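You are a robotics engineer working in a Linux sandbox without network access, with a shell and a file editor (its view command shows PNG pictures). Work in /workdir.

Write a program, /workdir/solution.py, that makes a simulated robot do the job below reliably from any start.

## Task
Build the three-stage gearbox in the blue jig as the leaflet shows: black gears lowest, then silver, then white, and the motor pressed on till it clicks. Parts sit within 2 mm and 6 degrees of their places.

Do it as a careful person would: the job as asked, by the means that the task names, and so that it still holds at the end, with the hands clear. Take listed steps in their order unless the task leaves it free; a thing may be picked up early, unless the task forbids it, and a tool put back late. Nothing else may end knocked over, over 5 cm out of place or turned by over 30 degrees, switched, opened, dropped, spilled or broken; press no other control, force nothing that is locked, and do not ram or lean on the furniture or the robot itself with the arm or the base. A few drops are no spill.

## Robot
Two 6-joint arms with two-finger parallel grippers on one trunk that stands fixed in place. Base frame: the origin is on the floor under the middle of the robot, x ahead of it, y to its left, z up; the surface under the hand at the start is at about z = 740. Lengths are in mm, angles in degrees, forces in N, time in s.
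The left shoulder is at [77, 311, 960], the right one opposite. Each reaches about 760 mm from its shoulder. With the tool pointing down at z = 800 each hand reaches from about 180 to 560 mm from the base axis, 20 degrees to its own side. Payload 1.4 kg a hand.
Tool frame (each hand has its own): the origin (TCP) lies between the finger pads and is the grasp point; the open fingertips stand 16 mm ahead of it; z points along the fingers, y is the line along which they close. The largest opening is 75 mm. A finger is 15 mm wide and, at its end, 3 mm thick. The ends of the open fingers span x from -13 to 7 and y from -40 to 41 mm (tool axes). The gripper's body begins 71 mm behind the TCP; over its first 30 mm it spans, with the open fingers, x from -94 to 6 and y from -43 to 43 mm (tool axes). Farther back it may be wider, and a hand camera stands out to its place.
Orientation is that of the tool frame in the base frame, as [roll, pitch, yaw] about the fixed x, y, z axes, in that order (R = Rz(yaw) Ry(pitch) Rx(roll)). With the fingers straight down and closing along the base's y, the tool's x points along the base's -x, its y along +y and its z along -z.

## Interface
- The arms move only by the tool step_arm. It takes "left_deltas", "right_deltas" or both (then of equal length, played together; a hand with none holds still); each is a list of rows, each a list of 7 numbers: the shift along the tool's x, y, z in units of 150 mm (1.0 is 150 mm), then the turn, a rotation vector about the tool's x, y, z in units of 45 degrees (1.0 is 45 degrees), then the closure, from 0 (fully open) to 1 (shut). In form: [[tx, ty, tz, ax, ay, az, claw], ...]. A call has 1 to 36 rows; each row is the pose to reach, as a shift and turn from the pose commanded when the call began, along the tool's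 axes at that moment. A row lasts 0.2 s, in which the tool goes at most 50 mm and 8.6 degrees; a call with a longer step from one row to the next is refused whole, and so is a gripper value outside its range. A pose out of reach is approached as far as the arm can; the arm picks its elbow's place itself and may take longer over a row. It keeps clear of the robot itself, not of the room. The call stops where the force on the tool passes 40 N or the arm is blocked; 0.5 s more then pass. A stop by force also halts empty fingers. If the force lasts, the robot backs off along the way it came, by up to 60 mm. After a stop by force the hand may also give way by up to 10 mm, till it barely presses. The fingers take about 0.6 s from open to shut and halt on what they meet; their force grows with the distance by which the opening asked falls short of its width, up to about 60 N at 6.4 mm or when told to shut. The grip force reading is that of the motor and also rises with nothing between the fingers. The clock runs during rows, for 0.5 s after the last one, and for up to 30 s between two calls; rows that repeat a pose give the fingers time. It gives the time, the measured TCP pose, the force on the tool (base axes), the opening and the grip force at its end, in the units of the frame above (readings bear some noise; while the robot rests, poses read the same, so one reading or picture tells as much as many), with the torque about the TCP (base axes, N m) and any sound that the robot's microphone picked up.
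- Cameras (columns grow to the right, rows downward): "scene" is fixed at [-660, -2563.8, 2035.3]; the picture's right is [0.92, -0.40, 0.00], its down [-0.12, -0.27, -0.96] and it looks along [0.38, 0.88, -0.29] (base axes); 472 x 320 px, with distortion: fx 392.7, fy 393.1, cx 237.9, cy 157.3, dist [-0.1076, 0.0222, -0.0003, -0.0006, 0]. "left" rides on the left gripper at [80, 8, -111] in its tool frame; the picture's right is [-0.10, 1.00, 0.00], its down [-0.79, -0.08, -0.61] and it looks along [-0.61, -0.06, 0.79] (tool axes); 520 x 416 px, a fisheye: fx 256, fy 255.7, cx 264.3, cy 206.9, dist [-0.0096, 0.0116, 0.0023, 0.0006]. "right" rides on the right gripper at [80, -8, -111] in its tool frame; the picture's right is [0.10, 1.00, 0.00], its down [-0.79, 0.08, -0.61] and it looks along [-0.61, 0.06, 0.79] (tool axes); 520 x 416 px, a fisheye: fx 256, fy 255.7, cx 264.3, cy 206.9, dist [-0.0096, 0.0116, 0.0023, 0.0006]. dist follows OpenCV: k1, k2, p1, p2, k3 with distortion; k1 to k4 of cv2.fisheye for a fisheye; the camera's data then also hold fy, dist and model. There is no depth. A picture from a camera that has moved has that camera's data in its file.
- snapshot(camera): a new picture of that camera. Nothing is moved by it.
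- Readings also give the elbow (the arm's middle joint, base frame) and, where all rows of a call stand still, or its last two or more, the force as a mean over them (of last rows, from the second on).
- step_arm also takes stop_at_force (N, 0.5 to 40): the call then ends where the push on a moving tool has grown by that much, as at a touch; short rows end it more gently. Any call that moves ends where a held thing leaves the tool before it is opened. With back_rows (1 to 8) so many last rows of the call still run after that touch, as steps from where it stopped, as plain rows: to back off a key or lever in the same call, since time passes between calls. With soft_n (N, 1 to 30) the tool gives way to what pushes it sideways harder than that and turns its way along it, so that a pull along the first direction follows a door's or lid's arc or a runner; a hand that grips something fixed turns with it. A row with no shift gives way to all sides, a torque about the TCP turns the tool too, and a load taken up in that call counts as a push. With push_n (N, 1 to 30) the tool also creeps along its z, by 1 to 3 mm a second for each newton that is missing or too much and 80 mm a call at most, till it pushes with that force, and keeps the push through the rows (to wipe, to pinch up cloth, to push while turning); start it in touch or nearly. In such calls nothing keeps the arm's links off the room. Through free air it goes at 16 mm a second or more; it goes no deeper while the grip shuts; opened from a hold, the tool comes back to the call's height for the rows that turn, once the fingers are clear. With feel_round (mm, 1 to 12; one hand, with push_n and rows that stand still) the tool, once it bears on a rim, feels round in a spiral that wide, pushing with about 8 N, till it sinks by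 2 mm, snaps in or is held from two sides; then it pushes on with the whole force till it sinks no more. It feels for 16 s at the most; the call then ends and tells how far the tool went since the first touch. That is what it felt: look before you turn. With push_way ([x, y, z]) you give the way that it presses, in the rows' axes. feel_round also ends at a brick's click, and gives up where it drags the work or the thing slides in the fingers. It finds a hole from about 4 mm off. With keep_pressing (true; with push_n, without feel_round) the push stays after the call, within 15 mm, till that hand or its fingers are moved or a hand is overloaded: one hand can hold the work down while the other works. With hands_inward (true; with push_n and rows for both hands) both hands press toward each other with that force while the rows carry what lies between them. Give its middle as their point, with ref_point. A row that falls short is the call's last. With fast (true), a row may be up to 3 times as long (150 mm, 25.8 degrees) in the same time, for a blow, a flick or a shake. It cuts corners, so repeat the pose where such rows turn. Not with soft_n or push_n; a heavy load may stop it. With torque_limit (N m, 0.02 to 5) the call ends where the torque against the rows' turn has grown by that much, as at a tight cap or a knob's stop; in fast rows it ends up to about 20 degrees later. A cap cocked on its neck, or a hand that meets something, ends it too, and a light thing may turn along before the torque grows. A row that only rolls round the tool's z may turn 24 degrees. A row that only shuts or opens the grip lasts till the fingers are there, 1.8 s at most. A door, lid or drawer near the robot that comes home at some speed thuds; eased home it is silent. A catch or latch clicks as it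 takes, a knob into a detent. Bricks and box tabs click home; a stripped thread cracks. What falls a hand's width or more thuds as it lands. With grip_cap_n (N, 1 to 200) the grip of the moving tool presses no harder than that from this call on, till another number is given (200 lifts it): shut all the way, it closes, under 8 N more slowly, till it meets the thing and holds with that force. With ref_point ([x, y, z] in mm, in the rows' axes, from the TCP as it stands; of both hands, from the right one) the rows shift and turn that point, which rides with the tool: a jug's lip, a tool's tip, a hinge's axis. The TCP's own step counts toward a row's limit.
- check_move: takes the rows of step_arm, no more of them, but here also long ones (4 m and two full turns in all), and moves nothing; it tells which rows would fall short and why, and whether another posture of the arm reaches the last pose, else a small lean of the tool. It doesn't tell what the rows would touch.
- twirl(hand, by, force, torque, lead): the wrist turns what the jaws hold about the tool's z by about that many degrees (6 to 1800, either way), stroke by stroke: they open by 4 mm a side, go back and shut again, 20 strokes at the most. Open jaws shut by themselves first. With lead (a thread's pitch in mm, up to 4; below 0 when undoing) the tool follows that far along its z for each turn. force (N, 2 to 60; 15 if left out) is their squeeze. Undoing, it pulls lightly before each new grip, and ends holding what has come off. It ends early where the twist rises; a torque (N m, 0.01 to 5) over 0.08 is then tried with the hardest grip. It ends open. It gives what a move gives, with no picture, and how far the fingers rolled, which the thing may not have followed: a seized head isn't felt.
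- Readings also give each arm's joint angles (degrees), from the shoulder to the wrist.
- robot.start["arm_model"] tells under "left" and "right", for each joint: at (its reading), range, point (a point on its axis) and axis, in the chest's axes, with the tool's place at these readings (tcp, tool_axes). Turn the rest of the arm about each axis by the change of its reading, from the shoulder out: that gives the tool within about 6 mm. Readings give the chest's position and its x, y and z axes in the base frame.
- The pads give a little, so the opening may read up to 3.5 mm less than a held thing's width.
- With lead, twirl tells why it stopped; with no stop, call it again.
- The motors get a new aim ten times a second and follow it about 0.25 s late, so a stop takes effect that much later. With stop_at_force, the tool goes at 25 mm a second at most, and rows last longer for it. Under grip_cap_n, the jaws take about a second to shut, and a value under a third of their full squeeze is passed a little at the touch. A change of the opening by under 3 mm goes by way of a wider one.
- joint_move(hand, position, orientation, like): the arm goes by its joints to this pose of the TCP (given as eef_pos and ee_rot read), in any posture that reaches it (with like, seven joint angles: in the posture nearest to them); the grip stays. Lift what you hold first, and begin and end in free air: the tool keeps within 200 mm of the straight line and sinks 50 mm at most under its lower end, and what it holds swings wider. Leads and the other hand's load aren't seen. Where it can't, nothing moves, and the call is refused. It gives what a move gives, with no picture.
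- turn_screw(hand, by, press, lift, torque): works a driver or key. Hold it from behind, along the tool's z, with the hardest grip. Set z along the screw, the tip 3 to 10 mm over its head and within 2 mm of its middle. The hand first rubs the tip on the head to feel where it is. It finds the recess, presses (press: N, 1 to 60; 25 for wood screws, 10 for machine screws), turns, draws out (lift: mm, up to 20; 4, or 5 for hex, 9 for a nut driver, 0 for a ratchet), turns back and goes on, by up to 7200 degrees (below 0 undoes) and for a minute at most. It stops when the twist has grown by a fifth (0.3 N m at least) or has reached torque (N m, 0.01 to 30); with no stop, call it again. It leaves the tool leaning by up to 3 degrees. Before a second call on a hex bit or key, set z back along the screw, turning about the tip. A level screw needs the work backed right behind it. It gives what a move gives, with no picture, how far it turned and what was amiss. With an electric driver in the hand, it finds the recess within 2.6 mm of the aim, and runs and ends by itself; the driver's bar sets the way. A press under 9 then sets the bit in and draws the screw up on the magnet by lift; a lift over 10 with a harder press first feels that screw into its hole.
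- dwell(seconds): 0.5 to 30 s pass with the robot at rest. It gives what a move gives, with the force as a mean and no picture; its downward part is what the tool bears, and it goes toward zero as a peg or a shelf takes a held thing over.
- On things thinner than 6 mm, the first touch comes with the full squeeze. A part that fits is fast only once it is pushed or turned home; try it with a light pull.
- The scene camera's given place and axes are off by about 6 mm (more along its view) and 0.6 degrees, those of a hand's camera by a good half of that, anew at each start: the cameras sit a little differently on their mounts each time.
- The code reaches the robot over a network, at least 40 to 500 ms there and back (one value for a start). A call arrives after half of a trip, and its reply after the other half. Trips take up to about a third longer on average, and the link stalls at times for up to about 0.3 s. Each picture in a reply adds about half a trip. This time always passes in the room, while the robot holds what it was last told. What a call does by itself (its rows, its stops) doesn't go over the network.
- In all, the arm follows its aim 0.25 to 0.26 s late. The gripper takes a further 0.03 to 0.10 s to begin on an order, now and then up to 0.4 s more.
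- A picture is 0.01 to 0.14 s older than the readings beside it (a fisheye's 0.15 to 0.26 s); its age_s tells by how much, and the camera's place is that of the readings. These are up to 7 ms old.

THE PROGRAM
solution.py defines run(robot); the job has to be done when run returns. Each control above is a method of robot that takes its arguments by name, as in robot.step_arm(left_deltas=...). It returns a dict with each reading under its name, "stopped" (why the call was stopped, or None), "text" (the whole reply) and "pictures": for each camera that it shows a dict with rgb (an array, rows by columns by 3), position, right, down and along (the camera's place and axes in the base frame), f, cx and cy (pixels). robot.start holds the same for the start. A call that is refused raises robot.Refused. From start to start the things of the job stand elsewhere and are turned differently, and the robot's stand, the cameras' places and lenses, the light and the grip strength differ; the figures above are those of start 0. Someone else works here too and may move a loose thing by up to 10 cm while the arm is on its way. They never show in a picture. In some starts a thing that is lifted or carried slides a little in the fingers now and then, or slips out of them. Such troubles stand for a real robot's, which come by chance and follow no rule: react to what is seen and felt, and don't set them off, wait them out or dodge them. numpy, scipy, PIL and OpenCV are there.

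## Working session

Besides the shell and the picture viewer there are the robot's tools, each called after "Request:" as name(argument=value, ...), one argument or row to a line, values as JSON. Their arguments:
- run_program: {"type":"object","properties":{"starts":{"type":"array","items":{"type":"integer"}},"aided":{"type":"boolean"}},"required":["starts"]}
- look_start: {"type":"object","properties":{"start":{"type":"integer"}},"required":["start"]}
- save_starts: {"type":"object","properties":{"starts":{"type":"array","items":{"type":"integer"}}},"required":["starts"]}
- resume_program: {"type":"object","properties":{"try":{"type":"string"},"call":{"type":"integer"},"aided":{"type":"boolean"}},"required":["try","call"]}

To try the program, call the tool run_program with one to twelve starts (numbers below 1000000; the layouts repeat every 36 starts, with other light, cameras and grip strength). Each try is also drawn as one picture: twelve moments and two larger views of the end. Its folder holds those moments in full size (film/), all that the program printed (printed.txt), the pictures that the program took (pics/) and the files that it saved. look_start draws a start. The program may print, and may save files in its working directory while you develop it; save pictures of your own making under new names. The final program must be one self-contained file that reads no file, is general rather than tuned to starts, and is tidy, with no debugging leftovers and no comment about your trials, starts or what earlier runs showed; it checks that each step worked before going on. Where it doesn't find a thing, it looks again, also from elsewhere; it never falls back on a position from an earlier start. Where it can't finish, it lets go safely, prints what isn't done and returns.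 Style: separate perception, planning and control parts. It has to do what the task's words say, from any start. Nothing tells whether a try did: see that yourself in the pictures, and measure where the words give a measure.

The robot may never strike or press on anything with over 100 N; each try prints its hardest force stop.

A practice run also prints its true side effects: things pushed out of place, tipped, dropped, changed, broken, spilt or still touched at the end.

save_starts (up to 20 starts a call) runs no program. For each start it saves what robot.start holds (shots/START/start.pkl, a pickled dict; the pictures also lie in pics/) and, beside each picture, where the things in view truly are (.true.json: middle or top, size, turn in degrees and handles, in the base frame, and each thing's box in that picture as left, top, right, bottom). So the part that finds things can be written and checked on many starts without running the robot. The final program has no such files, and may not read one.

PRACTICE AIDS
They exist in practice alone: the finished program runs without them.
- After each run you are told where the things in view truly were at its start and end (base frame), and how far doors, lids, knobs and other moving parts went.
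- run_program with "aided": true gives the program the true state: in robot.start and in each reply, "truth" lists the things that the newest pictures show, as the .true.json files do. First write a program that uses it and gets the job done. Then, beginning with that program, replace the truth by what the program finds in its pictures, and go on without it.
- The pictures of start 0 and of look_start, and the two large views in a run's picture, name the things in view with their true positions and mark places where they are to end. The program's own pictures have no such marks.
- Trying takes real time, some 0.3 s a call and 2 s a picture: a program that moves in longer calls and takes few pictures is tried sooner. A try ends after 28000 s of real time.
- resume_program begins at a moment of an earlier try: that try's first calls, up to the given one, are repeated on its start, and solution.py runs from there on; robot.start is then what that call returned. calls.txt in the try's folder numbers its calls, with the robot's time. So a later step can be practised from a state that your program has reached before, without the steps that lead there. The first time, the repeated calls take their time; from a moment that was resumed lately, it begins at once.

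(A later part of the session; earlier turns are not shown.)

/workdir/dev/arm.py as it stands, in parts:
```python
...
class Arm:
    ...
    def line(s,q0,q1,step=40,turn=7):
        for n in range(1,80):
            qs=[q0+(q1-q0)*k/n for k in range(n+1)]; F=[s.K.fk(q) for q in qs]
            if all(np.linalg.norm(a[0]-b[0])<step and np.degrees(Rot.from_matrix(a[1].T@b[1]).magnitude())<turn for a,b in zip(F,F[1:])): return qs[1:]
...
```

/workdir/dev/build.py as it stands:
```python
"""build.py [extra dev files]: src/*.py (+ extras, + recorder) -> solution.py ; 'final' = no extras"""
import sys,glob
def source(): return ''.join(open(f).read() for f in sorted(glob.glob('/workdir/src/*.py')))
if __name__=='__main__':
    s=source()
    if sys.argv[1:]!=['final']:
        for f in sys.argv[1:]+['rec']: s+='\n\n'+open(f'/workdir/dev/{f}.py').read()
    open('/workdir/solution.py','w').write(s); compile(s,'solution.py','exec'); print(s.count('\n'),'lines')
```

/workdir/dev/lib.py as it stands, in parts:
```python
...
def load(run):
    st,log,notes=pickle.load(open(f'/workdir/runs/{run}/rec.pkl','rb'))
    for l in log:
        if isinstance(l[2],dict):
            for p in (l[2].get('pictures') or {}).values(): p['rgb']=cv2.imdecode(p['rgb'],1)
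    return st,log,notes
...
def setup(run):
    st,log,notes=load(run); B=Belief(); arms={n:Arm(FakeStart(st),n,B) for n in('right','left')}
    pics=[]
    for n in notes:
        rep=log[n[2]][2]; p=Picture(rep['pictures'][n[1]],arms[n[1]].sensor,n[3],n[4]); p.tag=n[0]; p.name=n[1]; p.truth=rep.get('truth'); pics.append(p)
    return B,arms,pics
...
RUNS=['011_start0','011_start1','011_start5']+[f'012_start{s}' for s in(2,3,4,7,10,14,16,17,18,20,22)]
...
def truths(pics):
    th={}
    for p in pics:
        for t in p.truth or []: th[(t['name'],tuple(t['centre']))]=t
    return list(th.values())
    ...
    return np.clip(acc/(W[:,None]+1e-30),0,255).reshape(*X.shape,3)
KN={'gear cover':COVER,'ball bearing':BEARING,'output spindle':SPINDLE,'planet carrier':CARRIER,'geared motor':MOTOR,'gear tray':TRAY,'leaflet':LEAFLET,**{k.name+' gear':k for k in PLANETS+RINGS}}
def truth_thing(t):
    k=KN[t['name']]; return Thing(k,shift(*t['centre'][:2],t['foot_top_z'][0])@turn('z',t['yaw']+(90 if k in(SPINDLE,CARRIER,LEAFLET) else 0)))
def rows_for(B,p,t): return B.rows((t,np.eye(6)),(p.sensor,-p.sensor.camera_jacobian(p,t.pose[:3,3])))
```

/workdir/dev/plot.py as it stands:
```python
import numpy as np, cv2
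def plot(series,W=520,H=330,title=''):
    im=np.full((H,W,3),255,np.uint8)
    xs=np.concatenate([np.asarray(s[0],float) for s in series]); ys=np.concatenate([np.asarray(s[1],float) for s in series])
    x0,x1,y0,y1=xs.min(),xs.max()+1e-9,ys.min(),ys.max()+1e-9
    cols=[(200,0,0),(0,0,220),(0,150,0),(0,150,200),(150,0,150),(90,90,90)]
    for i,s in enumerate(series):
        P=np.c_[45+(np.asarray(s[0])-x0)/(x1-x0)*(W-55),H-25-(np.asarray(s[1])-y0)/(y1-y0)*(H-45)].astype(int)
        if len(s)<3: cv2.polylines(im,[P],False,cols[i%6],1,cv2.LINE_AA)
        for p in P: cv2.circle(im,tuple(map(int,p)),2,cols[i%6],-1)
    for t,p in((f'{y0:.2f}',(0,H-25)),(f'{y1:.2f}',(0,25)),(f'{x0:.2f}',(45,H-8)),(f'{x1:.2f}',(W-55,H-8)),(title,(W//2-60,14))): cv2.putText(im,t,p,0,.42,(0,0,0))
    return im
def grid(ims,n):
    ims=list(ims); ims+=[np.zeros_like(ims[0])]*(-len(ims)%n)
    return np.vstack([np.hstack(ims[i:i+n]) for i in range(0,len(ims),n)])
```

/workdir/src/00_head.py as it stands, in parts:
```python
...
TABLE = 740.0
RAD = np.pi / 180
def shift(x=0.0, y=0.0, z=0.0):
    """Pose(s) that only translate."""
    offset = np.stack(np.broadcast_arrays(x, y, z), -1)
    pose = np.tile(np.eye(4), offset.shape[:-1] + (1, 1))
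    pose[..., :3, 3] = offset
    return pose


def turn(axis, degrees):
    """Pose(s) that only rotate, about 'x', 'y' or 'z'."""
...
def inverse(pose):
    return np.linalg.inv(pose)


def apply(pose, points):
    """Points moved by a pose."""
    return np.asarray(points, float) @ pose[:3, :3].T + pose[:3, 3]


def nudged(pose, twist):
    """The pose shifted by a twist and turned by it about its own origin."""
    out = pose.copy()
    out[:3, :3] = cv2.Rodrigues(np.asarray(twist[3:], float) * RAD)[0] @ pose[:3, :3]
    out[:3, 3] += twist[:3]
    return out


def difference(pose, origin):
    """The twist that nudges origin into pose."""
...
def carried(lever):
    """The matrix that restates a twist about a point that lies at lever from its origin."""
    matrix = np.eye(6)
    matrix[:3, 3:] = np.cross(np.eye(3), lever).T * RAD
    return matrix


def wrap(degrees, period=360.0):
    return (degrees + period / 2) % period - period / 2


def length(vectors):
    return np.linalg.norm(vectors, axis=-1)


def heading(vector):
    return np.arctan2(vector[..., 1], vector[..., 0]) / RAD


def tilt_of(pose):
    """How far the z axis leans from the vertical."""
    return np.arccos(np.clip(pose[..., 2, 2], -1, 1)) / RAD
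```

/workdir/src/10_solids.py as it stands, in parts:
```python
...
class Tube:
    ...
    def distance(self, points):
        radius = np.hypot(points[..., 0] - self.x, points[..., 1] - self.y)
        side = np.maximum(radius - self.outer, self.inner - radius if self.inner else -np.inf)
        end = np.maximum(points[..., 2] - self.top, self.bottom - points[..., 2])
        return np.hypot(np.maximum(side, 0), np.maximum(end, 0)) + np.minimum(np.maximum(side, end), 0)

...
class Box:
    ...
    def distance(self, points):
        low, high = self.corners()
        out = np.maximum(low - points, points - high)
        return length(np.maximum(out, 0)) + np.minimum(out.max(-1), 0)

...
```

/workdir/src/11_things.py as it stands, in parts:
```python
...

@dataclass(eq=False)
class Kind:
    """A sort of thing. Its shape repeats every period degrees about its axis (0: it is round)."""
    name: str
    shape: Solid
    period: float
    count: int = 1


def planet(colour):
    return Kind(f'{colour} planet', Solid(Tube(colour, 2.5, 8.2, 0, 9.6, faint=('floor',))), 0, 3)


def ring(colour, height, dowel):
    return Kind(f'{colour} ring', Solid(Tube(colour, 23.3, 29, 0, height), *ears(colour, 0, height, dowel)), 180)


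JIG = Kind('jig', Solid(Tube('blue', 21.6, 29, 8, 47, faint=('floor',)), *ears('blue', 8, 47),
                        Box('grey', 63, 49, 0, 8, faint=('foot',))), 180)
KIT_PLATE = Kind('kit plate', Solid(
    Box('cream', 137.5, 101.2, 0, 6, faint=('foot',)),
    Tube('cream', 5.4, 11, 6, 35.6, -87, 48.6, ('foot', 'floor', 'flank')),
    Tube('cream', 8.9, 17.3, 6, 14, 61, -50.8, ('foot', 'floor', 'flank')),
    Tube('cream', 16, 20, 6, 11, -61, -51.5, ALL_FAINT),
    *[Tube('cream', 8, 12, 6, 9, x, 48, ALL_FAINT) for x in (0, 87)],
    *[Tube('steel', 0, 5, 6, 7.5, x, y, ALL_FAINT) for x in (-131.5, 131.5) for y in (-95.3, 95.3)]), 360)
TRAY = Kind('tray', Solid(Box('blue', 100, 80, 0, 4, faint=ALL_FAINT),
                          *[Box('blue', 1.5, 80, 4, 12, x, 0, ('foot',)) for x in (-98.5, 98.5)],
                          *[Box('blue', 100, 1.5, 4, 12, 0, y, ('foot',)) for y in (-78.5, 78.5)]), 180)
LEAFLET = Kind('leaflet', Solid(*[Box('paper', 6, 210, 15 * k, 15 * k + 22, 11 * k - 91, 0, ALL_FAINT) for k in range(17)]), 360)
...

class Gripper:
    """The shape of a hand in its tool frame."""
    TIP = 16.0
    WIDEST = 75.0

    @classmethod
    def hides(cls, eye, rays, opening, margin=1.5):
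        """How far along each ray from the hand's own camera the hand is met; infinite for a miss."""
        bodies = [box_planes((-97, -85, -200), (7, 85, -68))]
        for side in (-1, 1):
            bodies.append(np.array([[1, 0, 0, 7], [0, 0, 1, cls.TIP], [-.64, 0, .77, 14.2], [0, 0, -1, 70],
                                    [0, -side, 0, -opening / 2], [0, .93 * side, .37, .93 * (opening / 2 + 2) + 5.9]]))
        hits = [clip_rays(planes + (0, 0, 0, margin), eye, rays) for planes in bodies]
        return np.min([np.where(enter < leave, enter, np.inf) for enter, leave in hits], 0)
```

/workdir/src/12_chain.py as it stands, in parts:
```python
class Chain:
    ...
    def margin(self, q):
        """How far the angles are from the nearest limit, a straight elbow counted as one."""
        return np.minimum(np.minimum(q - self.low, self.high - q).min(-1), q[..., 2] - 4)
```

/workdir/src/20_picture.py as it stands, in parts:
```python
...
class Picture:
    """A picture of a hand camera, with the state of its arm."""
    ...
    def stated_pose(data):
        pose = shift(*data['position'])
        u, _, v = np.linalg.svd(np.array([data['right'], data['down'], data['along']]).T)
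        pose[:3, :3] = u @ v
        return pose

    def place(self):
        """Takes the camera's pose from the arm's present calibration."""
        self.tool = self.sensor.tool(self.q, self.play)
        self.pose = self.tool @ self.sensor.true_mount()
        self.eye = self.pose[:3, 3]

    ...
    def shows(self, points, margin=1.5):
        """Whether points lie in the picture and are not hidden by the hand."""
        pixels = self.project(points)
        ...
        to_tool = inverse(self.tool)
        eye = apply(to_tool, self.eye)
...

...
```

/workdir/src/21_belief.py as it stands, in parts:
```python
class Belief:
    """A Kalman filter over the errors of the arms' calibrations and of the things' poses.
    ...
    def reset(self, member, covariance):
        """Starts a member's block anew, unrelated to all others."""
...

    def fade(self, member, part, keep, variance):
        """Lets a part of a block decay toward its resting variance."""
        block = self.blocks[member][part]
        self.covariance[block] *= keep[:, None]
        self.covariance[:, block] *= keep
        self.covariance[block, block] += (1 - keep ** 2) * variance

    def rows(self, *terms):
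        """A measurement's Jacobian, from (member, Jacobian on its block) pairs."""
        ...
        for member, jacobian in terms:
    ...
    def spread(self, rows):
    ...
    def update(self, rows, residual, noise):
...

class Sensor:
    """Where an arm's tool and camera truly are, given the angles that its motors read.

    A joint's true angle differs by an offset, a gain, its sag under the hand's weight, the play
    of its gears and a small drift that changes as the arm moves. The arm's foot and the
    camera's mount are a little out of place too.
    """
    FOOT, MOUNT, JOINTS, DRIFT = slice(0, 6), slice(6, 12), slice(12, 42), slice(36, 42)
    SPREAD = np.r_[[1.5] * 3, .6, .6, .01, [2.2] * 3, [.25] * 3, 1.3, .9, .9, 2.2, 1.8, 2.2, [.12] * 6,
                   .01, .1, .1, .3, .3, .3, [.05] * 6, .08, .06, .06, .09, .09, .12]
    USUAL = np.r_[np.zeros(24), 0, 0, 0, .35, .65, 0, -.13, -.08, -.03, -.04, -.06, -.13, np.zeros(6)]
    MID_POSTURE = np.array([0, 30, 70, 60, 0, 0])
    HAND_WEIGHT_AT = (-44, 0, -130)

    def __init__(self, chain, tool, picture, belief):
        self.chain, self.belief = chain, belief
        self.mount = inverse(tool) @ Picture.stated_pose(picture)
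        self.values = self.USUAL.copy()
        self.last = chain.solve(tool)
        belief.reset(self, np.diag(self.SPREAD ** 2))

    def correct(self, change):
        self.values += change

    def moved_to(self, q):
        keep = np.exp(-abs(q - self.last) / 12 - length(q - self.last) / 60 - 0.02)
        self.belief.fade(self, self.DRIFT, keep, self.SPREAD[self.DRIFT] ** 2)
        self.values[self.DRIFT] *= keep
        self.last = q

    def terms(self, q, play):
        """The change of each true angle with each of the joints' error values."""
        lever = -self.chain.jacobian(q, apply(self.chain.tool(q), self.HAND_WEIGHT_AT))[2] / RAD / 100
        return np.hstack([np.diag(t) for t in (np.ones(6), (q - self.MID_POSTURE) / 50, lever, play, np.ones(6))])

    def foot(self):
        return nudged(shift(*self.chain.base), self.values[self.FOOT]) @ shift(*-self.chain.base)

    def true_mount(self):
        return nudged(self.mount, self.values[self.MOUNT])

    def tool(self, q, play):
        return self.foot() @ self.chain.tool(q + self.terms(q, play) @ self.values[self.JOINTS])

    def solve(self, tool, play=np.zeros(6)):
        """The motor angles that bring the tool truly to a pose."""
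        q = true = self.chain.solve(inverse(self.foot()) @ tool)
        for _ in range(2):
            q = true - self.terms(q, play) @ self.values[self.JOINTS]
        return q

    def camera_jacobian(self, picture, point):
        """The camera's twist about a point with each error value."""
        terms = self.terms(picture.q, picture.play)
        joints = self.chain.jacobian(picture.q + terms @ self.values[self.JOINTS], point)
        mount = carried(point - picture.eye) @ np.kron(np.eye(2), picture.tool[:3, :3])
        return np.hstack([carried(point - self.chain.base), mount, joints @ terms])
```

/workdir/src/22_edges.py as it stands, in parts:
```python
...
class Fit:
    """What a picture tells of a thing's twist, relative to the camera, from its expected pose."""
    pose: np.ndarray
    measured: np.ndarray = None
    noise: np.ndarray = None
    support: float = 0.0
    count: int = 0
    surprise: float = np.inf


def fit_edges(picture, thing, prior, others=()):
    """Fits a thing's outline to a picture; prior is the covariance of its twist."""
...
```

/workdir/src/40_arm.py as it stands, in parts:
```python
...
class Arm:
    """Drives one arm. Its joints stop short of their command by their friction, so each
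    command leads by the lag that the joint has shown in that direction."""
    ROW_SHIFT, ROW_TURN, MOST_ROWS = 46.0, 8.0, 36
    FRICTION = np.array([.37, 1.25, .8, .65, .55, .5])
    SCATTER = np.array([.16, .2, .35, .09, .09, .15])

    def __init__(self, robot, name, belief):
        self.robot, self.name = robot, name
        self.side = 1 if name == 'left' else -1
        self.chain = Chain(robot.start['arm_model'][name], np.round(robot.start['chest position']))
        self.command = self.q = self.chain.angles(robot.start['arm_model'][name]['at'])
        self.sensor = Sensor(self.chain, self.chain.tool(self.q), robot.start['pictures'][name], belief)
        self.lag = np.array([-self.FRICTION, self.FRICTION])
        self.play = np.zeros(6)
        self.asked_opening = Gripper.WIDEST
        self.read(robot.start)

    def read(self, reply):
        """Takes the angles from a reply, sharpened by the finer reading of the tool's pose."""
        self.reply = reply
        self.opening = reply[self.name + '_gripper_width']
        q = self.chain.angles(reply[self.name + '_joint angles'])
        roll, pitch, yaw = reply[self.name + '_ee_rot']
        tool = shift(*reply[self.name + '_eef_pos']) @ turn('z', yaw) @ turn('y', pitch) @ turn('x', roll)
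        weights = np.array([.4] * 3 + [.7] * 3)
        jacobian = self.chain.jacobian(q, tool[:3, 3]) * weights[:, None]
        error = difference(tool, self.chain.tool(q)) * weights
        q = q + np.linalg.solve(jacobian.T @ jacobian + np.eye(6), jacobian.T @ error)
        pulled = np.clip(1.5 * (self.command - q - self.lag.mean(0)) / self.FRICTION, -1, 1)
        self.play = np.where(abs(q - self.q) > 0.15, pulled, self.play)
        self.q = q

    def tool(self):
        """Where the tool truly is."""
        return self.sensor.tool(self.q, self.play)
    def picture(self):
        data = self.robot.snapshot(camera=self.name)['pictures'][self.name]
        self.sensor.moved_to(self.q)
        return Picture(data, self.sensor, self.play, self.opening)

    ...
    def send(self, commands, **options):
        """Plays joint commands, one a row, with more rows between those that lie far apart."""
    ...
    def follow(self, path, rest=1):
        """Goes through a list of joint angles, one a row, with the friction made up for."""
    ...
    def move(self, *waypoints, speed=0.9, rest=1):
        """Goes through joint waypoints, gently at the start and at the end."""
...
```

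```bash
cd /workdir
python3 - <<'EOF'
import re
p='/workdir/src/21_belief.py'; s=open(p).read()
s=s.replace('''    def fade(self, member''','''    def derive(self, member, rows, noise):
        """Replaces a member's block by a linear function of the state, plus noise."""
        block, shared = self.blocks[member], rows @ self.covariance
        self.covariance[block], self.covariance[:, block] = shared, shared.T
        self.covariance[np.ix_(block, block)] = shared @ rows.T + noise

    def fade(self, member''')
i=s.index('class Sensor:')
s=s[:i]+'''class Sensor:
    """Where an arm's tool and camera truly are, given the angles that its motors read.

    A joint's true angle differs by an offset, a gain, its sag under the hand's weight, the play
    of its gears and a small drift that changes as the arm moves. The arm's foot and the
    camera's mount are a little out of place too. The errors nearly cancel in the position of
    the tool in the middle of the work space, where the arm was calibrated.
    """
    FOOT, MOUNT, JOINTS, DRIFT = slice(0, 6), slice(6, 12), slice(12, 42), slice(36, 42)
    SPREAD = np.r_[[15] * 3, .3, .45, .01, 3, 2.5, 3.3, [.25] * 3, .35, .7, .5, 2.4, 1.5, 2.2, [.1] * 6,
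                   .01, .1, .15, .35, .3, .3, [.04] * 6, .06, .05, .04, .08, .06, .1]
    USUAL = np.r_[0, 0, 0, .15, -.9, np.zeros(8), .75, -.1, 1, np.zeros(9), .08, -.1, .35, .65, 0,
                  -.17, -.08, -.02, -.07, -.08, -.13, np.zeros(6)]
    MID_POSTURE = np.array([0, 30, 70, 60, 0, 0])
    HAND_WEIGHT_AT = (-44, 0, -130)

    def __init__(self, chain, q, picture, belief):
        self.chain, self.belief = chain, belief
        self.mount = inverse(chain.tool(q)) @ Picture.stated_pose(picture)
        self.values = self.USUAL.copy()
        self.q, self.play = q, np.zeros(6)
        belief.reset(self, np.diag(self.SPREAD ** 2))
        middle = shift(chain.base[0] + 320, chain.base[1], TABLE + 60) @ turn('y', 180)
        q = chain.solve(middle)
        belief.update(belief.rows((self, self.tool_jacobian(q, self.play, middle[:3, 3])[:3])),
                      (middle - self.tool(q, self.play))[:3, 3] + (0.3, 0.8, -1.5), np.diag([1.5, 2.5, 2.5]) ** 2)

    def correct(self, change):
        self.values += change

    def moved_to(self, q, play):
        travel = abs(q - self.q) + 3 * abs(play - self.play)
        keep = np.exp(-travel / 12 - length(travel) / 60)
        self.belief.fade(self, self.DRIFT, keep, self.SPREAD[self.DRIFT] ** 2)
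        self.values[self.DRIFT] *= keep
        self.q, self.play = q, play

    def terms(self, q, play):
        """The change of each true angle with each of the joints' error values."""
        lever = -self.chain.jacobian(q, apply(self.chain.tool(q), self.HAND_WEIGHT_AT))[2] / RAD / 100
        return np.hstack([np.diag(t) for t in (np.ones(6), (q - self.MID_POSTURE) / 50, lever, play, np.ones(6))])

    def foot(self):
        return nudged(shift(*self.chain.base), self.values[self.FOOT]) @ shift(*-self.chain.base)

    def true_mount(self):
        return nudged(self.mount, self.values[self.MOUNT])

    def tool(self, q, play):
        return self.foot() @ self.chain.tool(q + self.terms(q, play) @ self.values[self.JOINTS])

    def present_tool(self):
        return self.tool(self.q, self.play)

    def solve(self, tool, play=np.zeros(6)):
        """The motor angles that bring the tool truly to a pose."""
        q = true = self.chain.solve(inverse(self.foot()) @ tool)
        for _ in range(2):
            q = true - self.terms(q, play) @ self.values[self.JOINTS]
        return q

    def tool_jacobian(self, q, play, point):
        """The tool's twist about a point with each error value."""
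        terms, foot = self.terms(q, play), self.foot()
        joints = self.chain.jacobian(q + terms @ self.values[self.JOINTS], apply(inverse(foot), point))
        return np.hstack([carried(point - apply(foot, self.chain.base)), np.zeros((6, 6)), turned(foot) @ joints @ terms])

    def camera_jacobian(self, picture, point):
        """The camera's twist about a point with each error value."""
        jacobian = self.tool_jacobian(picture.q, picture.play, point)
        jacobian[:, self.MOUNT] = carried(point - picture.eye) @ turned(picture.tool)
        return jacobian
'''
open(p,'w').write(s)
p='/workdir/src/00_head.py'; s=open(p).read()
s=s.replace('''def wrap(degrees''','''def turned(pose):
    """The matrix that restates a twist given in a pose's axes in the axes around it."""
    return np.kron(np.eye(2), pose[:3, :3])


def wrap(degrees''')
open(p,'w').write(s)
p='/workdir/src/11_things.py'; s=open(p).read()
i=s.index('@dataclass(eq=False)\nclass Thing'); j=s.index('class Gripper')
s=s[:i]+'''@dataclass(eq=False)
class Thing:
    """Something on the bench or in a hand. Its place is in the base frame, or in the tool
    frame of the arm whose Sensor is its holder."""
    kind: Kind
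    place: np.ndarray
    holder: object = None

    @property
    def pose(self):
        return self.holder.present_tool() @ self.place if self.holder else self.place

    def middle(self):
        return apply(self.pose, self.kind.shape.middle)

    def correct(self, twist):
        self.place = nudged(self.place, twist)

    def terms(self, point):
        """Its twist about a point with the errors that the Belief holds, as (member, Jacobian) pairs."""
        own, holder = carried(point - self.pose[:3, 3]), self.holder
        if not holder:
            return [(self, own)]
        return [(self, own @ turned(holder.present_tool())), (holder, holder.tool_jacobian(holder.q, holder.play, point))]


'''+s[j:]
open(p,'w').write(s)
p='/workdir/src/40_arm.py'; s=open(p).read()
s=s.replace("self.sensor = Sensor(self.chain, self.chain.tool(self.q), robot","self.sensor = Sensor(self.chain, self.q, robot")
s=s.replace("        self.q = q\n\n    def tool","        self.q = q\n        self.sensor.moved_to(q, self.play)\n\n    def tool")
s=s.replace("        self.sensor.moved_to(self.q)\n        return Picture","        return Picture")
open(p,'w').write(s)
EOF
cd dev; cat > c8.py <<'EOF'
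from lib import *
import re
def observe(B,p,t,others=(),update=True):
    p.place(); H=rows_for(B,p,t); f=fit_edges(p,t,B.spread(H)+np.diag([.2**2]*3+[.05**2]*3),others)
    if update and f.support>.45 and f.surprise<40: B.update(H,f.measured,f.noise); p.place()
    return f
cal={}
for r in RUNS:
    B,arms,pics=setup(r); J=[float(v) for v in re.search(r'jig \[(.*)\]',open(f'/workdir/runs/{r}/printed.txt').read())[1].split()]
    jig=Thing(JIG,shift(J[0],J[1],TABLE)@turn('z',90)); B.reset(jig,np.diag([15,15,.1,.03,.03,6])**2); F=[]
    V=[p for p in pics if p.tag=='jig']
    for p in V: p.sensor.moved_to(p.q,p.play); F.append(observe(B,p,jig))
    sd=np.sqrt(B.covariance.diagonal()[-6:]); j1=jig.pose[:3,3].copy()
    plate=Thing(KIT_PLATE,jig.pose@shift(258,0)); B.reset(plate,np.diag([4,4,.5,.03,.03,1])**2)
    things=[truth_thing(t) for t in truths(pics) if t['tilt']<1]; true={t:t.pose.copy() for t in things}
    for t in things: B.reset(t,np.diag([6,6,.3,.2,.2,3])**2)
    things=[jig,plate]+things; G=[]
    for p in sorted([p for p in pics if p.tag=='survey'],key=lambda p:length(p.eye-jig.pose[:3,3])):
        p.sensor.moved_to(p.q,p.play); p.place()
        for t in sorted(things,key=lambda t:-t.kind.shape.radius):
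            if t.kind in(TRAY,LEAFLET) or length(t.middle()-p.eye)>420 or (t is not plate and not p.shows(t.middle()[None])[0]): continue
            f=observe(B,p,t,[o for o in things if o is not t and o.kind is not LEAFLET and length(o.middle()-t.middle())<o.kind.shape.radius+t.kind.shape.radius+70])
            if f.count: G.append(f)
    E=np.array([t.pose[:2,3]-true[t][:2,3] for t in true if t.kind not in(TRAY,LEAFLET)])
    print(r,j1,sd[:2],jig.pose[:3,3],np.array([f.surprise for f in F]).round(0),'bad',sum(f.support<.45 or f.surprise>40 for f in G),'/',len(G),'err',E.mean(0),E.std(0))
    for a in arms.values(): a.sensor.values[36:]=0
    cal[r]=({n:a.sensor.values for n,a in arms.items()},jig.pose)
pickle.dump(cal,open('calibs.pkl','wb'))
EOF
time python3 c8.py
```

```text
011_start0 [475.93   0.41 740.  ] [1.67 1.98] [475.68  -0.25 740.27] [4. 2. 3. 3. 7. 4. 3. 4. 2. 3.] bad 1 / 72 err [ 0.57 -0.05] [0.6 1.5]
011_start1 [ 425.67 -149.43  740.  ] [1.62 1.98] [ 425.55 -149.72  740.29] [2. 5. 4. 5. 3. 4. 1. 1. 2. 2.] bad 1 / 66 err [0.14 0.15] [0.71 1.55]
011_start5 [ 526.63 -100.37  740.  ] [1.75 2.02] [ 525.98 -100.4   740.16] [5. 2. 2. 2. 2. 5. 1. 1. 2.] bad 1 / 65 err [ 0.17 -0.04] [1.47 2.12]
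012_start2 [475.52 -99.16 740.  ] [1.64 1.99] [475.48 -99.78 740.18] [3. 1. 1. 2. 2. 2. 4. 2. 2. 3.] bad 0 / 59 err [ 0.12 -0.81] [1.23 2.12]
012_start3 [525.61   2.29 740.  ] [1.8  2.02] [526.06   1.28 740.16] [3. 6. 2. 3. 1. 3. 4. 2. 5. 9.] bad 5 / 65 err [0.46 0.68] [1.52 1.66]
012_start4 [425.85  49.59 740.  ] [1.58 1.97] [425.33  49.61 740.26] [ 5.  7.  1.  2.  1. 13.  5.  3.  3. 13.] bad 0 / 67 err [ 0.07 -0.8 ] [1.23 2.08]
012_start7 [526.73 -48.71 740.  ] [1.77 2.03] [526.15 -49.5  740.14] [ 2.  2.  5.  6.  7. 16. 19. 20. 13.  4.] bad 1 / 64 err [1.06 0.61] [0.87 2.44]
012_start10 [425.69  -0.24 740.  ] [1.59 1.97] [425.93  -0.2  740.25] [1. 4. 4. 0. 4. 4. 1. 3. 2. 6.] bad 1 / 66 err [0.23 0.01] [0.84 1.48]
012_start14 [ 475.94 -148.18  740.  ] [1.66 1.99] [ 476.29 -149.81  740.24] [ 2.  3.  4.  2.  2.  2.  4. 11.  6.] bad 2 / 62 err [ 1.14 -0.1 ] [1.   1.35]
012_start16 [475.27  51.36 740.  ] [1.64 1.98] [475.43  50.89 740.21] [5. 7. 4. 4. 1. 2. 7. 2. 0. 6.] bad 2 / 68 err [0.08 0.21] [0.77 1.17]
012_start17 [475.9   51.24 740.01] [1.63 1.99] [475.59  50.78 740.2 ] [ 5.  5.  3.  3. 12.  3.  8.  3.  5.  1.] bad 0 / 64 err [-0.04  0.63] [0.78 1.67]
012_start18 [ 526.58 -100.5   740.  ] [1.78 2.02] [ 526.61 -100.49  740.16] [3. 4. 1. 2. 3. 5. 3. 2. 3.] bad 2 / 63 err [ 0.38 -0.87] [0.7  1.15]
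012_start20 [426.7   51.13 740.  ] [1.56 1.97] [425.63  50.71 740.2 ] [ 2.  1.  2.  3.  6. 15.  5. 10.  2.  2.] bad 0 / 70 err [0.65 0.2 ] [0.93 1.44]
012_start22 [475.96  51.43 740.  ] [1.63 2.  ] [475.4   50.37 740.36] [2. 7. 1. 3. 4. 3. 8. 3. 3. 4.] bad 5 / 79 err [-0.2  0.1] [0.72 0.93]
real	0m37.077s
user	0m36.554s
sys	0m0.411s
```

```bash
cd /workdir; cat > src/24_bench.py <<'EOF'


class Bench:
    """The things that are known, kept up to date together with the arms' calibrations."""
    UPRIGHT = np.array([6, 6, .3, .1, .1, 5])
    SLACK = np.diag([.2 ** 2] * 3 + [.05 ** 2] * 3)

    def __init__(self):
        self.belief = Belief()
        self.things = []

    def add(self, kind, pose, spread=UPRIGHT):
        thing = Thing(kind, pose)
        self.things.append(thing)
        self.belief.reset(thing, np.diag(np.square(spread)))
        return thing

    def loosen(self, thing, spread):
        """Allows for a thing's having moved by about that twist."""
        self.belief.derive(thing, self.belief.rows((thing, np.eye(6))), np.diag(np.square(spread)))

    def around(self, thing, reach=70):
        return [other for other in self.things if other is not thing and
                length(other.middle() - thing.middle()) < other.kind.shape.extent + thing.kind.shape.extent + reach]

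    def observe(self, picture, thing, least_support=0.45):
        """Fits a thing to a picture and, if it is there, learns from that. Returns the fit."""
        picture.place()
        origin = thing.pose[:3, 3]
        rows = self.belief.rows(*thing.terms(origin), (picture.sensor, -picture.sensor.camera_jacobian(picture, origin)))
        fit = fit_edges(picture, thing, self.belief.spread(rows) + self.SLACK, self.around(thing))
        fit.accepted = fit.support > least_support and fit.surprise < 40
        if fit.accepted:
            self.belief.update(rows, fit.measured, fit.noise)
            picture.place()
        return fit

    def take(self, thing, sensor):
        """The fingers have closed on a thing: they centre it and square its axis to their pads."""
        tool, origin = sensor.present_tool(), thing.pose[:3, 3]
        rows = self.belief.rows(*thing.terms(origin), (sensor, -sensor.tool_jacobian(sensor.q, sensor.play, origin)))
        rows = turned(tool).T @ rows
        rows[[1, 3, 5]] = 0
        place = inverse(tool) @ thing.pose
        axis = place[:3, 2]
        place = nudged(place, np.r_[0, -place[1, 3], 0, np.cross(axis, axis * (1, 0, 1)) / RAD])
        thing.place, thing.holder = place, sensor
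        self.belief.derive(thing, rows, np.diag([.3, .15, .25, .7, .7, 1.5]) ** 2)

    def put(self, thing, base, offset, spread):
        """A thing lies at an offset from another one, give or take the spread."""
        thing.place, thing.holder = base.pose @ offset, None
        self.belief.derive(thing, self.belief.rows(*base.terms(thing.place[:3, 3])), np.diag(np.square(spread)))
EOF
sed -i 's/    surprise: float = np.inf/    surprise: float = np.inf\n    accepted: bool = False/' src/22_edges.py
cat > src/30_space.py <<'EOF'


# ================================================================ planning

def hand_balls(opening):
    """The hand as balls in the tool frame: rows of x, y, z and radius."""
    balls = []
    for z in (15.5, 12.5, 9, 5, 0, -6, -13, -21, -30, -40):
        far, thick = max(-3 - 1.2 * (Gripper.TIP - z), -66), 3 + 0.42 * (Gripper.TIP - z)
        radius = min(0.5 + 0.15 * (Gripper.TIP - z), thick / 2)
        for x in np.linspace(far + radius, 7 - radius, int((7 - far) / (2.5 + 1.3 * radius)) + 2):
            for y in {radius, thick - radius}:
                balls += [(x, side * (opening / 2 + y), z, radius) for side in (-1, 1)]
    half = max(45, opening / 2 + 42)
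    balls += [(x, y, z, 14) for x in (-85, -60, -35, -8) for y in np.linspace(14 - half, half - 14, 6) for z in (-54, -80)]
    balls += [(-44, 0, z, 42) for z in (-110, -140, -170)]
    return np.array(balls + [(82, y, -115, 16) for y in (-8, 8)] + [(x, 0, -125, 14) for x in (15, 40, 60)])


def arm_balls(chain, q):
    """The links from the shoulder to the wrist as balls in the base frame, for many postures."""
    frames = chain.frames(q)
    joints = [f[..., :3, 3] for f in frames[1:5]]
    centres = [a + (b - a) * t for a, b in zip(joints, joints[1:]) for t in (0, .25, .5, .75)] + [joints[-1]]
    centres = np.stack(centres, -2)
    return np.concatenate([centres, np.full(centres.shape[:-1] + (1,), 48.0)], -1)


def placed(balls, poses):
    """Balls moved by each of many poses."""
    centres = np.einsum('nij,mj->nmi', poses[:, :3, :3], balls[:, :3]) + poses[:, None, :3, 3]
    return np.concatenate([centres, np.broadcast_to(balls[:, 3:], centres.shape[:2] + (1,))], -1)


def clearance(balls, things, limit=30.0):
    """The least distance of each set of balls from the things, looked for up to a limit."""
    gap = np.full(balls.shape[:-1], limit)
    for thing in things:
        shape, pose = thing.kind.shape, thing.pose
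        near = length(balls[..., :3] - apply(pose, shape.middle)) - balls[..., 3] < shape.extent + limit
        if near.any():
            close = balls[near]
            gap[near] = np.minimum(gap[near], shape.distance(apply(inverse(pose), close[:, :3])) - close[:, 3])
    return gap.min(-1)


def hand_pose(chain, azimuth, radius, z, pitch, roll=0.0):
    """A tool pose in the arm's own polar terms; pitch leans the fingers outward."""
    return shift(*chain.base[:2]) @ turn('z', azimuth) @ shift(radius, 0, z) @ turn('y', 180 - pitch) @ turn('z', -roll)


def grasp_pose(angle, pitch, lowest):
    """The tool's pose in a part's frame: closing level across its axis, the fingertips reaching
    down to lowest."""
    pitch = np.asarray(pitch, float)
    beside = 4.5 * np.clip(1 - pitch / 50, 0, 1)
    return turn('z', angle) @ shift(-beside, 0, lowest) @ turn('y', 180 - pitch) @ shift(-7, 0, -Gripper.TIP)
EOF
cat >> src/40_arm.py <<'EOF'

    def aim(self, tool):
        """The motor angles for a true pose of the tool, approached from here."""
        travel = self.sensor.solve(tool, self.play) - self.q
        return self.sensor.solve(tool, np.where(abs(travel) > 0.15, np.sign(travel), self.play))

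    def glide(self, goal, speed=0.5, rest=1):
        """Takes the tool to a pose along a straight line."""
        tool = self.tool()
        twist = difference(goal, tool)
        count = int(length(twist[:3]) / 15) + 1
        self.move(*[self.aim(nudged(tool, twist * (k + 1) / count)) for k in range(count)], speed=speed, rest=rest)

    def error(self, goal, point):
        """The twist about a point that would take the tool to a pose."""
        tool = self.tool()
        return carried(point - tool[:3, 3]) @ difference(goal, tool)

    def settle(self, goal, point, weights, tolerance, tries=5):
        """Brings the tool close to a pose, moving only the joints whose small steps are worth
        their scatter. The weights turn a twist about the point into a distance."""
        for _ in range(tries):
            error = weights * self.error(goal, point)
            jacobian = weights[:, None] * self.chain.jacobian(self.q, point)
            scatter = (self.SCATTER * length(jacobian.T)) ** 2
            options = [(error @ error, np.zeros(6))]
            for moving in map(np.array, list(itertools.product((False, True), repeat=6))[1:]):
                step = np.zeros(6)
                step[moving] = np.linalg.lstsq(jacobian[:, moving], error, rcond=None)[0]
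                step[moving] = np.sign(step[moving]) * np.maximum(abs(step[moving]), self.LEAST_STEP[moving])
                options.append((length(error - jacobian @ step) ** 2 + scatter[moving].sum(), step))
            step = min(options, key=lambda option: option[0])[1]
            if length(error) < tolerance or not step.any():
                break
            play = np.where(step, np.sign(step), self.play)
            self.follow([self.q + step - (play - self.play) * self.sensor.values[Sensor.PLAY]])
        return length(weights * self.error(goal, point))

    def grip(self, opening, rows=3):
        self.asked_opening = float(np.clip(opening, 0, Gripper.WIDEST))
        self.send([self.command] * rows)
EOF
sed -i 's/    SCATTER = np.array(\[.16, .2, .35, .09, .09, .15\])/&\n    LEAST_STEP = np.array([.15, .3, .5, .12, .12, .15])/' src/40_arm.py
sed -i 's/FOOT, MOUNT, JOINTS, DRIFT = slice(0, 6), slice(6, 12), slice(12, 42), slice(36, 42)/FOOT, MOUNT, JOINTS, PLAY, DRIFT = slice(0, 6), slice(6, 12), slice(12, 42), slice(30, 36), slice(36, 42)/' src/21_belief.py
cat > dev/rec.py <<'EOF'
import pickle, time, traceback, io, os
np.set_printoptions(precision=2, suppress=True, linewidth=200)
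_run = run
class Recorder:
    def __init__(s, robot):
        s._r = robot; s.start = robot.start; s.Refused = robot.Refused; s.log = []; s.notes = []; s.base = 0; s.checks = {}
    def __getattr__(s, name):
        f = getattr(s._r, name)
        def call(**kw):
            t = time.time()
            try: out = f(**kw)
            except s.Refused as e:
                s.log.append((name, kw, str(e), 0)); raise
            o = dict(out)
            if o.get('pictures'): o['pictures'] = {k: {**p, 'rgb': cv2.imencode('.png', p['rgb'])[1]} for k, p in o['pictures'].items()}
            s.log.append((name, kw, o, time.time() - t)); return out
        return call
    def checkpoint(s, tag, state):
        class P(pickle.Pickler):
            def persistent_id(p, o):
                if o is s: return 'robot'
                if isinstance(o, Kind): return 'kind ' + o.name
                if isinstance(o, type) and globals().get(o.__name__) is o: return 'class ' + o.__name__
        b = io.BytesIO(); P(b, 2).dump(state); s.checks[tag] = (s.base + len(s.log), b.getvalue())
    def restore(s, run, tag):
        n, data = pickle.load(open(f'/workdir/runs/{run}/checks.pkl', 'rb'))[tag]; s.base = n
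        class U(pickle.Unpickler):
            def persistent_load(u, i):
                if i == 'robot': return s
                if i[:5] == 'class': return globals()[i[6:]]
                return next(k for k in [JIG, KIT_PLATE, TRAY, LEAFLET, *PARTS] if k.name == i[5:])
        return U(io.BytesIO(data)).load()
def run(robot):
    r = Recorder(robot); t = time.time()
    try: _run(r)
    except Exception: print(traceback.format_exc()[-900:])
    pickle.dump((r.start, r.log, r.notes), open('rec.pkl', 'wb')); pickle.dump(r.checks, open('checks.pkl', 'wb'))
    print('calls', len(r.log), 'pics', sum(l[0] == 'snapshot' for l in r.log), 'real %.0f cpu %.0f' % (time.time() - t, time.process_time()))
EOF
python3 - <<'EOF'
import pickle,json
for s in range(24):
    th={}
    for c in('left','right','scene'):
        for t in json.load(open(f'/workdir/shots/{s}/pics/000_{c}.true.json'))['things']: th[t['name'],tuple(t['centre'])]=t
    import numpy as np
    print(s,' '.join('%s:%d,%d'%(''.join(w[0] for w in t['name'].split()),*t['centre'][:2]) for t in th.values() if 'planet gear' not in t['name'] and t['name'] not in('leaflet','gear tray')))
EOF
```

```text
0 gc:681,350 bb:493,-419 os:394,206 brg:332,-68 pc:469,322 srg:349,-376 pc:569,277
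1 gc:627,133 bb:523,-516 os:366,-279 brg:525,-60 pc:445,52 srg:277,-337 pc:343,55
2 gc:482,138 bb:478,-451 os:576,-126 brg:307,-173 pc:324,-3 srg:388,-479 pc:308,111
3 gc:511,215 bb:538,-448 os:539,109 brg:400,19 pc:554,351 srg:418,-477 pc:373,333
4 gc:270,187 bb:691,-268 os:533,30 brg:254,35 pc:401,363 srg:348,-344 pc:508,342
5 gc:615,67 bb:593,-476 os:356,219 brg:359,-243 pc:609,-88 srg:478,-589 pc:413,344 wrg:488,-432 gm:669,193
6 gc:534,94 bb:289,-87 os:294,134 brg:332,19 pc:317,240 srg:364,-379 pc:636,311
7 gc:561,211 bb:623,-101 os:693,361 brg:401,-202 pc:456,416 srg:650,-501 pc:373,202
8 gc:309,144 bb:360,-498 os:319,242 brg:691,-467 pc:458,105 srg:348,-247 pc:355,18
9 gc:315,226 bb:537,-434 os:339,37 brg:329,-496 pc:564,26 srg:472,-561 pc:297,117 wrg:357,-357
10 gc:285,369 bb:298,-358 os:400,263 brg:275,-210 pc:315,240 srg:410,-415 pc:288,112
11 gc:601,332 bb:606,-463 os:466,70 brg:291,-255 pc:302,-31 srg:358,-528 pc:560,-18
12 gc:233,160 bb:301,-392 os:208,-84 brg:258,-212 pc:351,248 srg:287,-596 pc:347,158
13 gc:471,131 bb:245,-85 os:289,-16 brg:350,-157 pc:448,280 srg:392,-436 pc:576,138
14 gc:391,-92 bb:455,-546 os:310,154 brg:337,5 pc:292,-149 srg:312,-521 pc:476,-38
15 gc:549,167 bb:546,-362 os:303,-60 brg:589,37 pc:333,155 srg:362,-396 pc:550,399
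16 gc:581,450 bb:428,-310 os:299,122 brg:603,108 pc:298,-29 srg:346,-462 pc:487,380
17 gc:605,273 bb:292,-322 os:669,320 brg:338,37 pc:465,427 srg:369,-163 pc:363,433
18 gc:631,-118 bb:524,-521 os:733,158 brg:416,-20 pc:593,-8 srg:631,-554 pc:461,134
19 gc:490,-66 bb:610,-444 os:323,118 brg:402,-483 pc:398,3 srg:369,-609 pc:267,208 wrg:271,-336
20 gc:530,69 bb:545,-448 os:551,171 brg:337,-82 pc:360,15 srg:236,-86 pc:301,458
21 gc:258,97 bb:353,-432 os:406,44 brg:309,-129 pc:519,1 srg:539,-562 pc:391,298
22 gc:336,60 bb:559,-366 os:484,271 brg:385,-99 pc:598,51 srg:386,-348 pc:365,325
23 gc:267,-137 bb:514,-546 os:585,11 brg:553,-186 pc:654,161 srg:346,-545 pc:329,-44
```

```bash
cd /workdir; cat > dev/x2.py <<'EOF'
KN = {'gear cover': COVER, 'ball bearing': BEARING, 'output spindle': SPINDLE, 'planet carrier': CARRIER, 'geared motor': MOTOR, 'gear tray': TRAY, 'leaflet': LEAFLET, **{k.name + ' gear': k for k in PLANETS + RINGS}}
GR = {COVER: (27.5, 58), BEARING: (3, 26), SPINDLE: (45, 43), CARRIER: (9, 43), MOTOR: (32, 36.4), **{k: (2, 16) for k in PLANETS}, **{k: (4, 58) for k in RINGS}}
def viewq(arm, X, yaw, pitch, ang, d):
    az = heading(X - arm.chain.base)
    R = turn('z', az) @ turn('y', 180 - pitch) @ turn('z', -yaw)
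    ray = R[:3, :3] @ [-np.sin(ang * RAD), 0, np.cos(ang * RAD)]
    T = shift(*(X - d * ray - R[:3, :3] @ arm.sensor.mount[:3, 3])) @ R
    q = arm.chain.solve(T)
    return q if arm.chain.margin(q) > 6 and T[2, 3] > 850 else None
class X:
    def __init__(s, robot, J):
        s.robot = robot; s.b = Bench(); s.arms = [Arm(robot, n, s.b.belief) for n in ('right', 'left')]; s.done = []
        s.jig = s.b.add(JIG, shift(*J, TABLE) @ turn('z', 90), [8, 8, .1, .03, .03, 3]); s.truth(robot.start)
        for a in s.arms[::-1]: s.park(a)
        for a in s.arms[::-1]:
            P = s.jig.pose[:3, 3] + (0, 0, 35)
            a.move(a.chain.solve(hand_pose(a.chain, heading(P - a.chain.base), 400, 950, 10)))
            for yaw, pitch, ang, d in [(0, 10, 10, 240), (55, 15, 15, 220), (30, 30, 20, 200), (-30, 30, 10, 220), (-55, 10, 25, 230), (0, 0, 35, 250)]:
                for extra in range(0, 40, 5):
                    q = viewq(a, P, yaw, pitch + extra, ang, d)
                    if q is not None: a.move(q); s.look(a, 'cal', s.jig); break
            a.move(a.chain.solve(hand_pose(a.chain, heading(P - a.chain.base), 400, 950, 10)))
            if a.side > 0: s.park(a)
    def park(s, a): a.move(a.chain.solve(hand_pose(a.chain, 65 * a.side, 330, 980, 0)))
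    def truth(s, rep):
        for t in rep.get('truth') or []:
            k = KN[t['name']]
            if sum(o.kind is k for o in s.b.things) < k.count and not any(o.kind is k and length(o.middle()[:2] - t['centre'][:2]) < 15 for o in s.b.things):
                s.b.add(k, shift(*t['centre'][:2], t['foot_top_z'][0]) @ turn('z', t['yaw'] + (90 if k in (SPINDLE, CARRIER, LEAFLET) else 0)), [2, 2, .3, .1, .1, 2])
    def look(s, a, tag, *things):
        p = a.picture(); rep = s.robot.log[-1][2]; out = []
        for t in things:
            f = s.b.observe(p, t); out.append('%s %.2f/%.0f' % (t.kind.name, f.support, f.surprise))
        s.robot.notes.append(dict(tag=tag, arm=a.name, call=len(s.robot.log) - 1, play=a.play.copy(), opening=a.opening, values=a.sensor.values.copy(), things=[(t.kind.name, t.pose.copy()) for t in things]))
        if len(s.done) == 0 and not any(t.holder for t in s.b.things): s.truth(rep)
        if tag != 'cal': print('  ', tag, ' '.join(out))
        return rep
    def true_of(s, rep, t):
        c = [u for u in rep.get('truth') or [] if KN[u['name']] is t.kind]
        if c:
            u = min(c, key=lambda u: length(t.middle() - u['centre'])); print('    truth', u['centre'], u['foot_top_z'], u['yaw'], u['tilt'], 'est', t.pose[:3, 3], heading(t.pose[:3, 0]).round(1), tilt_of(t.pose).round(1))
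    def plan(s, part, goal, arms=None, want=13):
        low, width = GR[part.kind]; best = []
        A, Pi = [g.ravel() for g in np.meshgrid(np.arange(0, 360, 10), [5, 13, 20, 27, 34, 41, 48])]
        G = grasp_pose(A, Pi, low); balls = hand_balls(min(75, width + 12)); others = [t for t in s.b.things if t is not part]
        own = clearance(placed(hand_balls(width + 3)[:, :], G), [Thing(part.kind, np.eye(4))])
        for a in arms or s.arms:
            def cost(pose, things, balls):
                T = pose @ G; q = a.chain.solve(T); m = np.minimum(a.chain.margin(q), a.chain.margin(a.chain.solve(shift(z=45) @ T))); c = np.full(len(G), 1e9); ok = (m > 5) & (own > 0.5)
                if ok.any(): c[ok] = 3 * np.maximum(5 - clearance(placed(balls, T[ok]), things), 0) ** 2 + (q[ok, 5] / 40) ** 2 + (np.maximum(25 - m[ok], 0) / 6) ** 2
                return c
            c1 = cost(part.pose, others, balls) + ((Pi - want) / 7) ** 2
            for k in np.arange(0, 360, part.kind.period or 20):
                c = c1 + cost(goal @ turn('z', k), [t for t in others if t is not s.jig], hand_balls(width + 6)); i = c.argmin(); best.append((c[i], a, G[i], k, A[i], Pi[i]))
        return min(best, key=lambda b: b[0])
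    def over(s, a, T, z=900):
        up = a.tool(); up[2, 3] = max(up[2, 3], z)
        while a.chain.margin(a.chain.solve(up)) < 4: up[:2, 3] += 0.03 * (a.chain.base[:2] - up[:2, 3])
        hi = T.copy(); hi[2, 3] = max(hi[2, 3], z)
        while a.chain.margin(a.chain.solve(hi)) < 4: hi[:2, 3] += 0.03 * (a.chain.base[:2] - hi[:2, 3])
        a.move(a.aim(up), a.aim(hi), a.aim(T), speed=.7)
    def pick(s, part, goal, **kw):
        c, a, G, k, ang, pitch = s.plan(part, goal, **kw); print(part.kind.name, a.name, 'cost %.1f' % c, ang, pitch, k); low, width = GR[part.kind]
        o = s.arms[a.side < 0]
        if abs(o.q[0] - 65 * o.side) > 3: s.over(o, o.tool(), 950); s.park(o)
        a.asked_opening = min(75, width + 14)
        s.over(a, shift(z=part.kind.shape.height - low + 14) @ part.pose @ G); s.look(a, 'above', part)
        a.glide(shift(z=3) @ part.pose @ G, .15); T = part.pose @ G
        e = a.settle(T, T[:3, 3], np.array([1, 1, 1, .3, .3, .2]), .7); print('   at grasp', a.error(T, T[:3, 3]))
        s.look(a, 'at', part)
        a.grip(width - 6, 5); print('   grip', a.opening, a.reply[a.name + '_finger_force'], a.error(T, T[:3, 3])); s.b.take(part, a.sensor)
        a.glide(shift(z=35) @ a.tool(), .25); g0 = part.place.copy(); s.b.loosen(part, [.5, .1, .3, .3, 1, .5]); s.true_of(s.look(a, 'held', part), part); print('   in hand', difference(part.place, g0), a.opening)
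        return a, k
    def place(s, a, part, base, offset, depth, spread, miss=(0, 0), press=3):
        goal = lambda up: shift(*miss, up) @ base.pose @ offset @ inverse(part.place)
        pt = lambda: part.pose[:3, 3] + part.pose[:3, 2] * (27 if part.kind is COVER else 9 if part.kind is MOTOR else 0)
        stack = [s.jig] + s.done[-5:]
        s.over(a, goal(depth + 14), 900 + GR[part.kind][0]); s.look(a, 'over', *stack, part)
        W = np.array([1, 1, .25, .3, .3, .5 if part.kind.period else .02])
        a.glide(goal(depth + 3.5), .12); a.settle(goal(depth + 3), pt(), W, .45); s.look(a, 'hover', *stack, part); print('   e', a.error(goal(depth + 3), pt()))
        a.settle(goal(depth + 3), pt(), W, .35); print('   e', a.error(goal(depth + 3), pt()))
        for up in (depth / 2, -press):
            a.glide(goal(up), .04); print('   down', a.error(goal(0), pt()), np.array(a.reply[a.name + '_force']), a.command - a.q, a.reply['stopped'], a.reply.get('sound'))
        s.true_of(s.look(a, 'down'), part)
        a.grip(min(75, GR[part.kind][1] + 8), 3); s.b.put(part, base, offset, spread); s.done.append(part)
        a.glide(shift(z=30) @ a.tool(), .25); s.true_of(s.look(a, 'left', *stack, part), part)
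    def get(s, kind):
        return min([t for t in s.b.things if t.kind is kind and t not in s.done], key=lambda t: length(t.middle() - s.arms[0].chain.base))
    def step(s, kind, base, offset, depth, spread=(.3, .3, 2, .3, .3, .5), want=13, **kw):
        part = s.get(kind); a, k = s.pick(part, base.pose @ offset, want=want); s.place(a, part, base, offset @ turn('z', k), depth, spread, **kw); s.robot.checkpoint(len(s.done), s); print('  CHECK', len(s.done), s.robot.checks[len(s.done)][0]); return part
EOF
cat > dev/y.py <<'EOF'
def run(robot):
    s = X(robot, (475, -150)); robot.checkpoint(0, s); print('CHECK 0', len(robot.log), s.jig.pose[:3, 3], len(s.b.things))
    cover = s.step(COVER, s.jig, shift(z=20), 33)
EOF
sed -i 's/^        s.over(a, goal(depth + 14), 900 + GR\[part.kind\]\[0\]); s.look(a, .over., \*stack, part)/&\n        if part.kind is COVER: depth = 5.5/' dev/x2.py
python3 dev/build.py x2 y
```

```text
1072 lines
```

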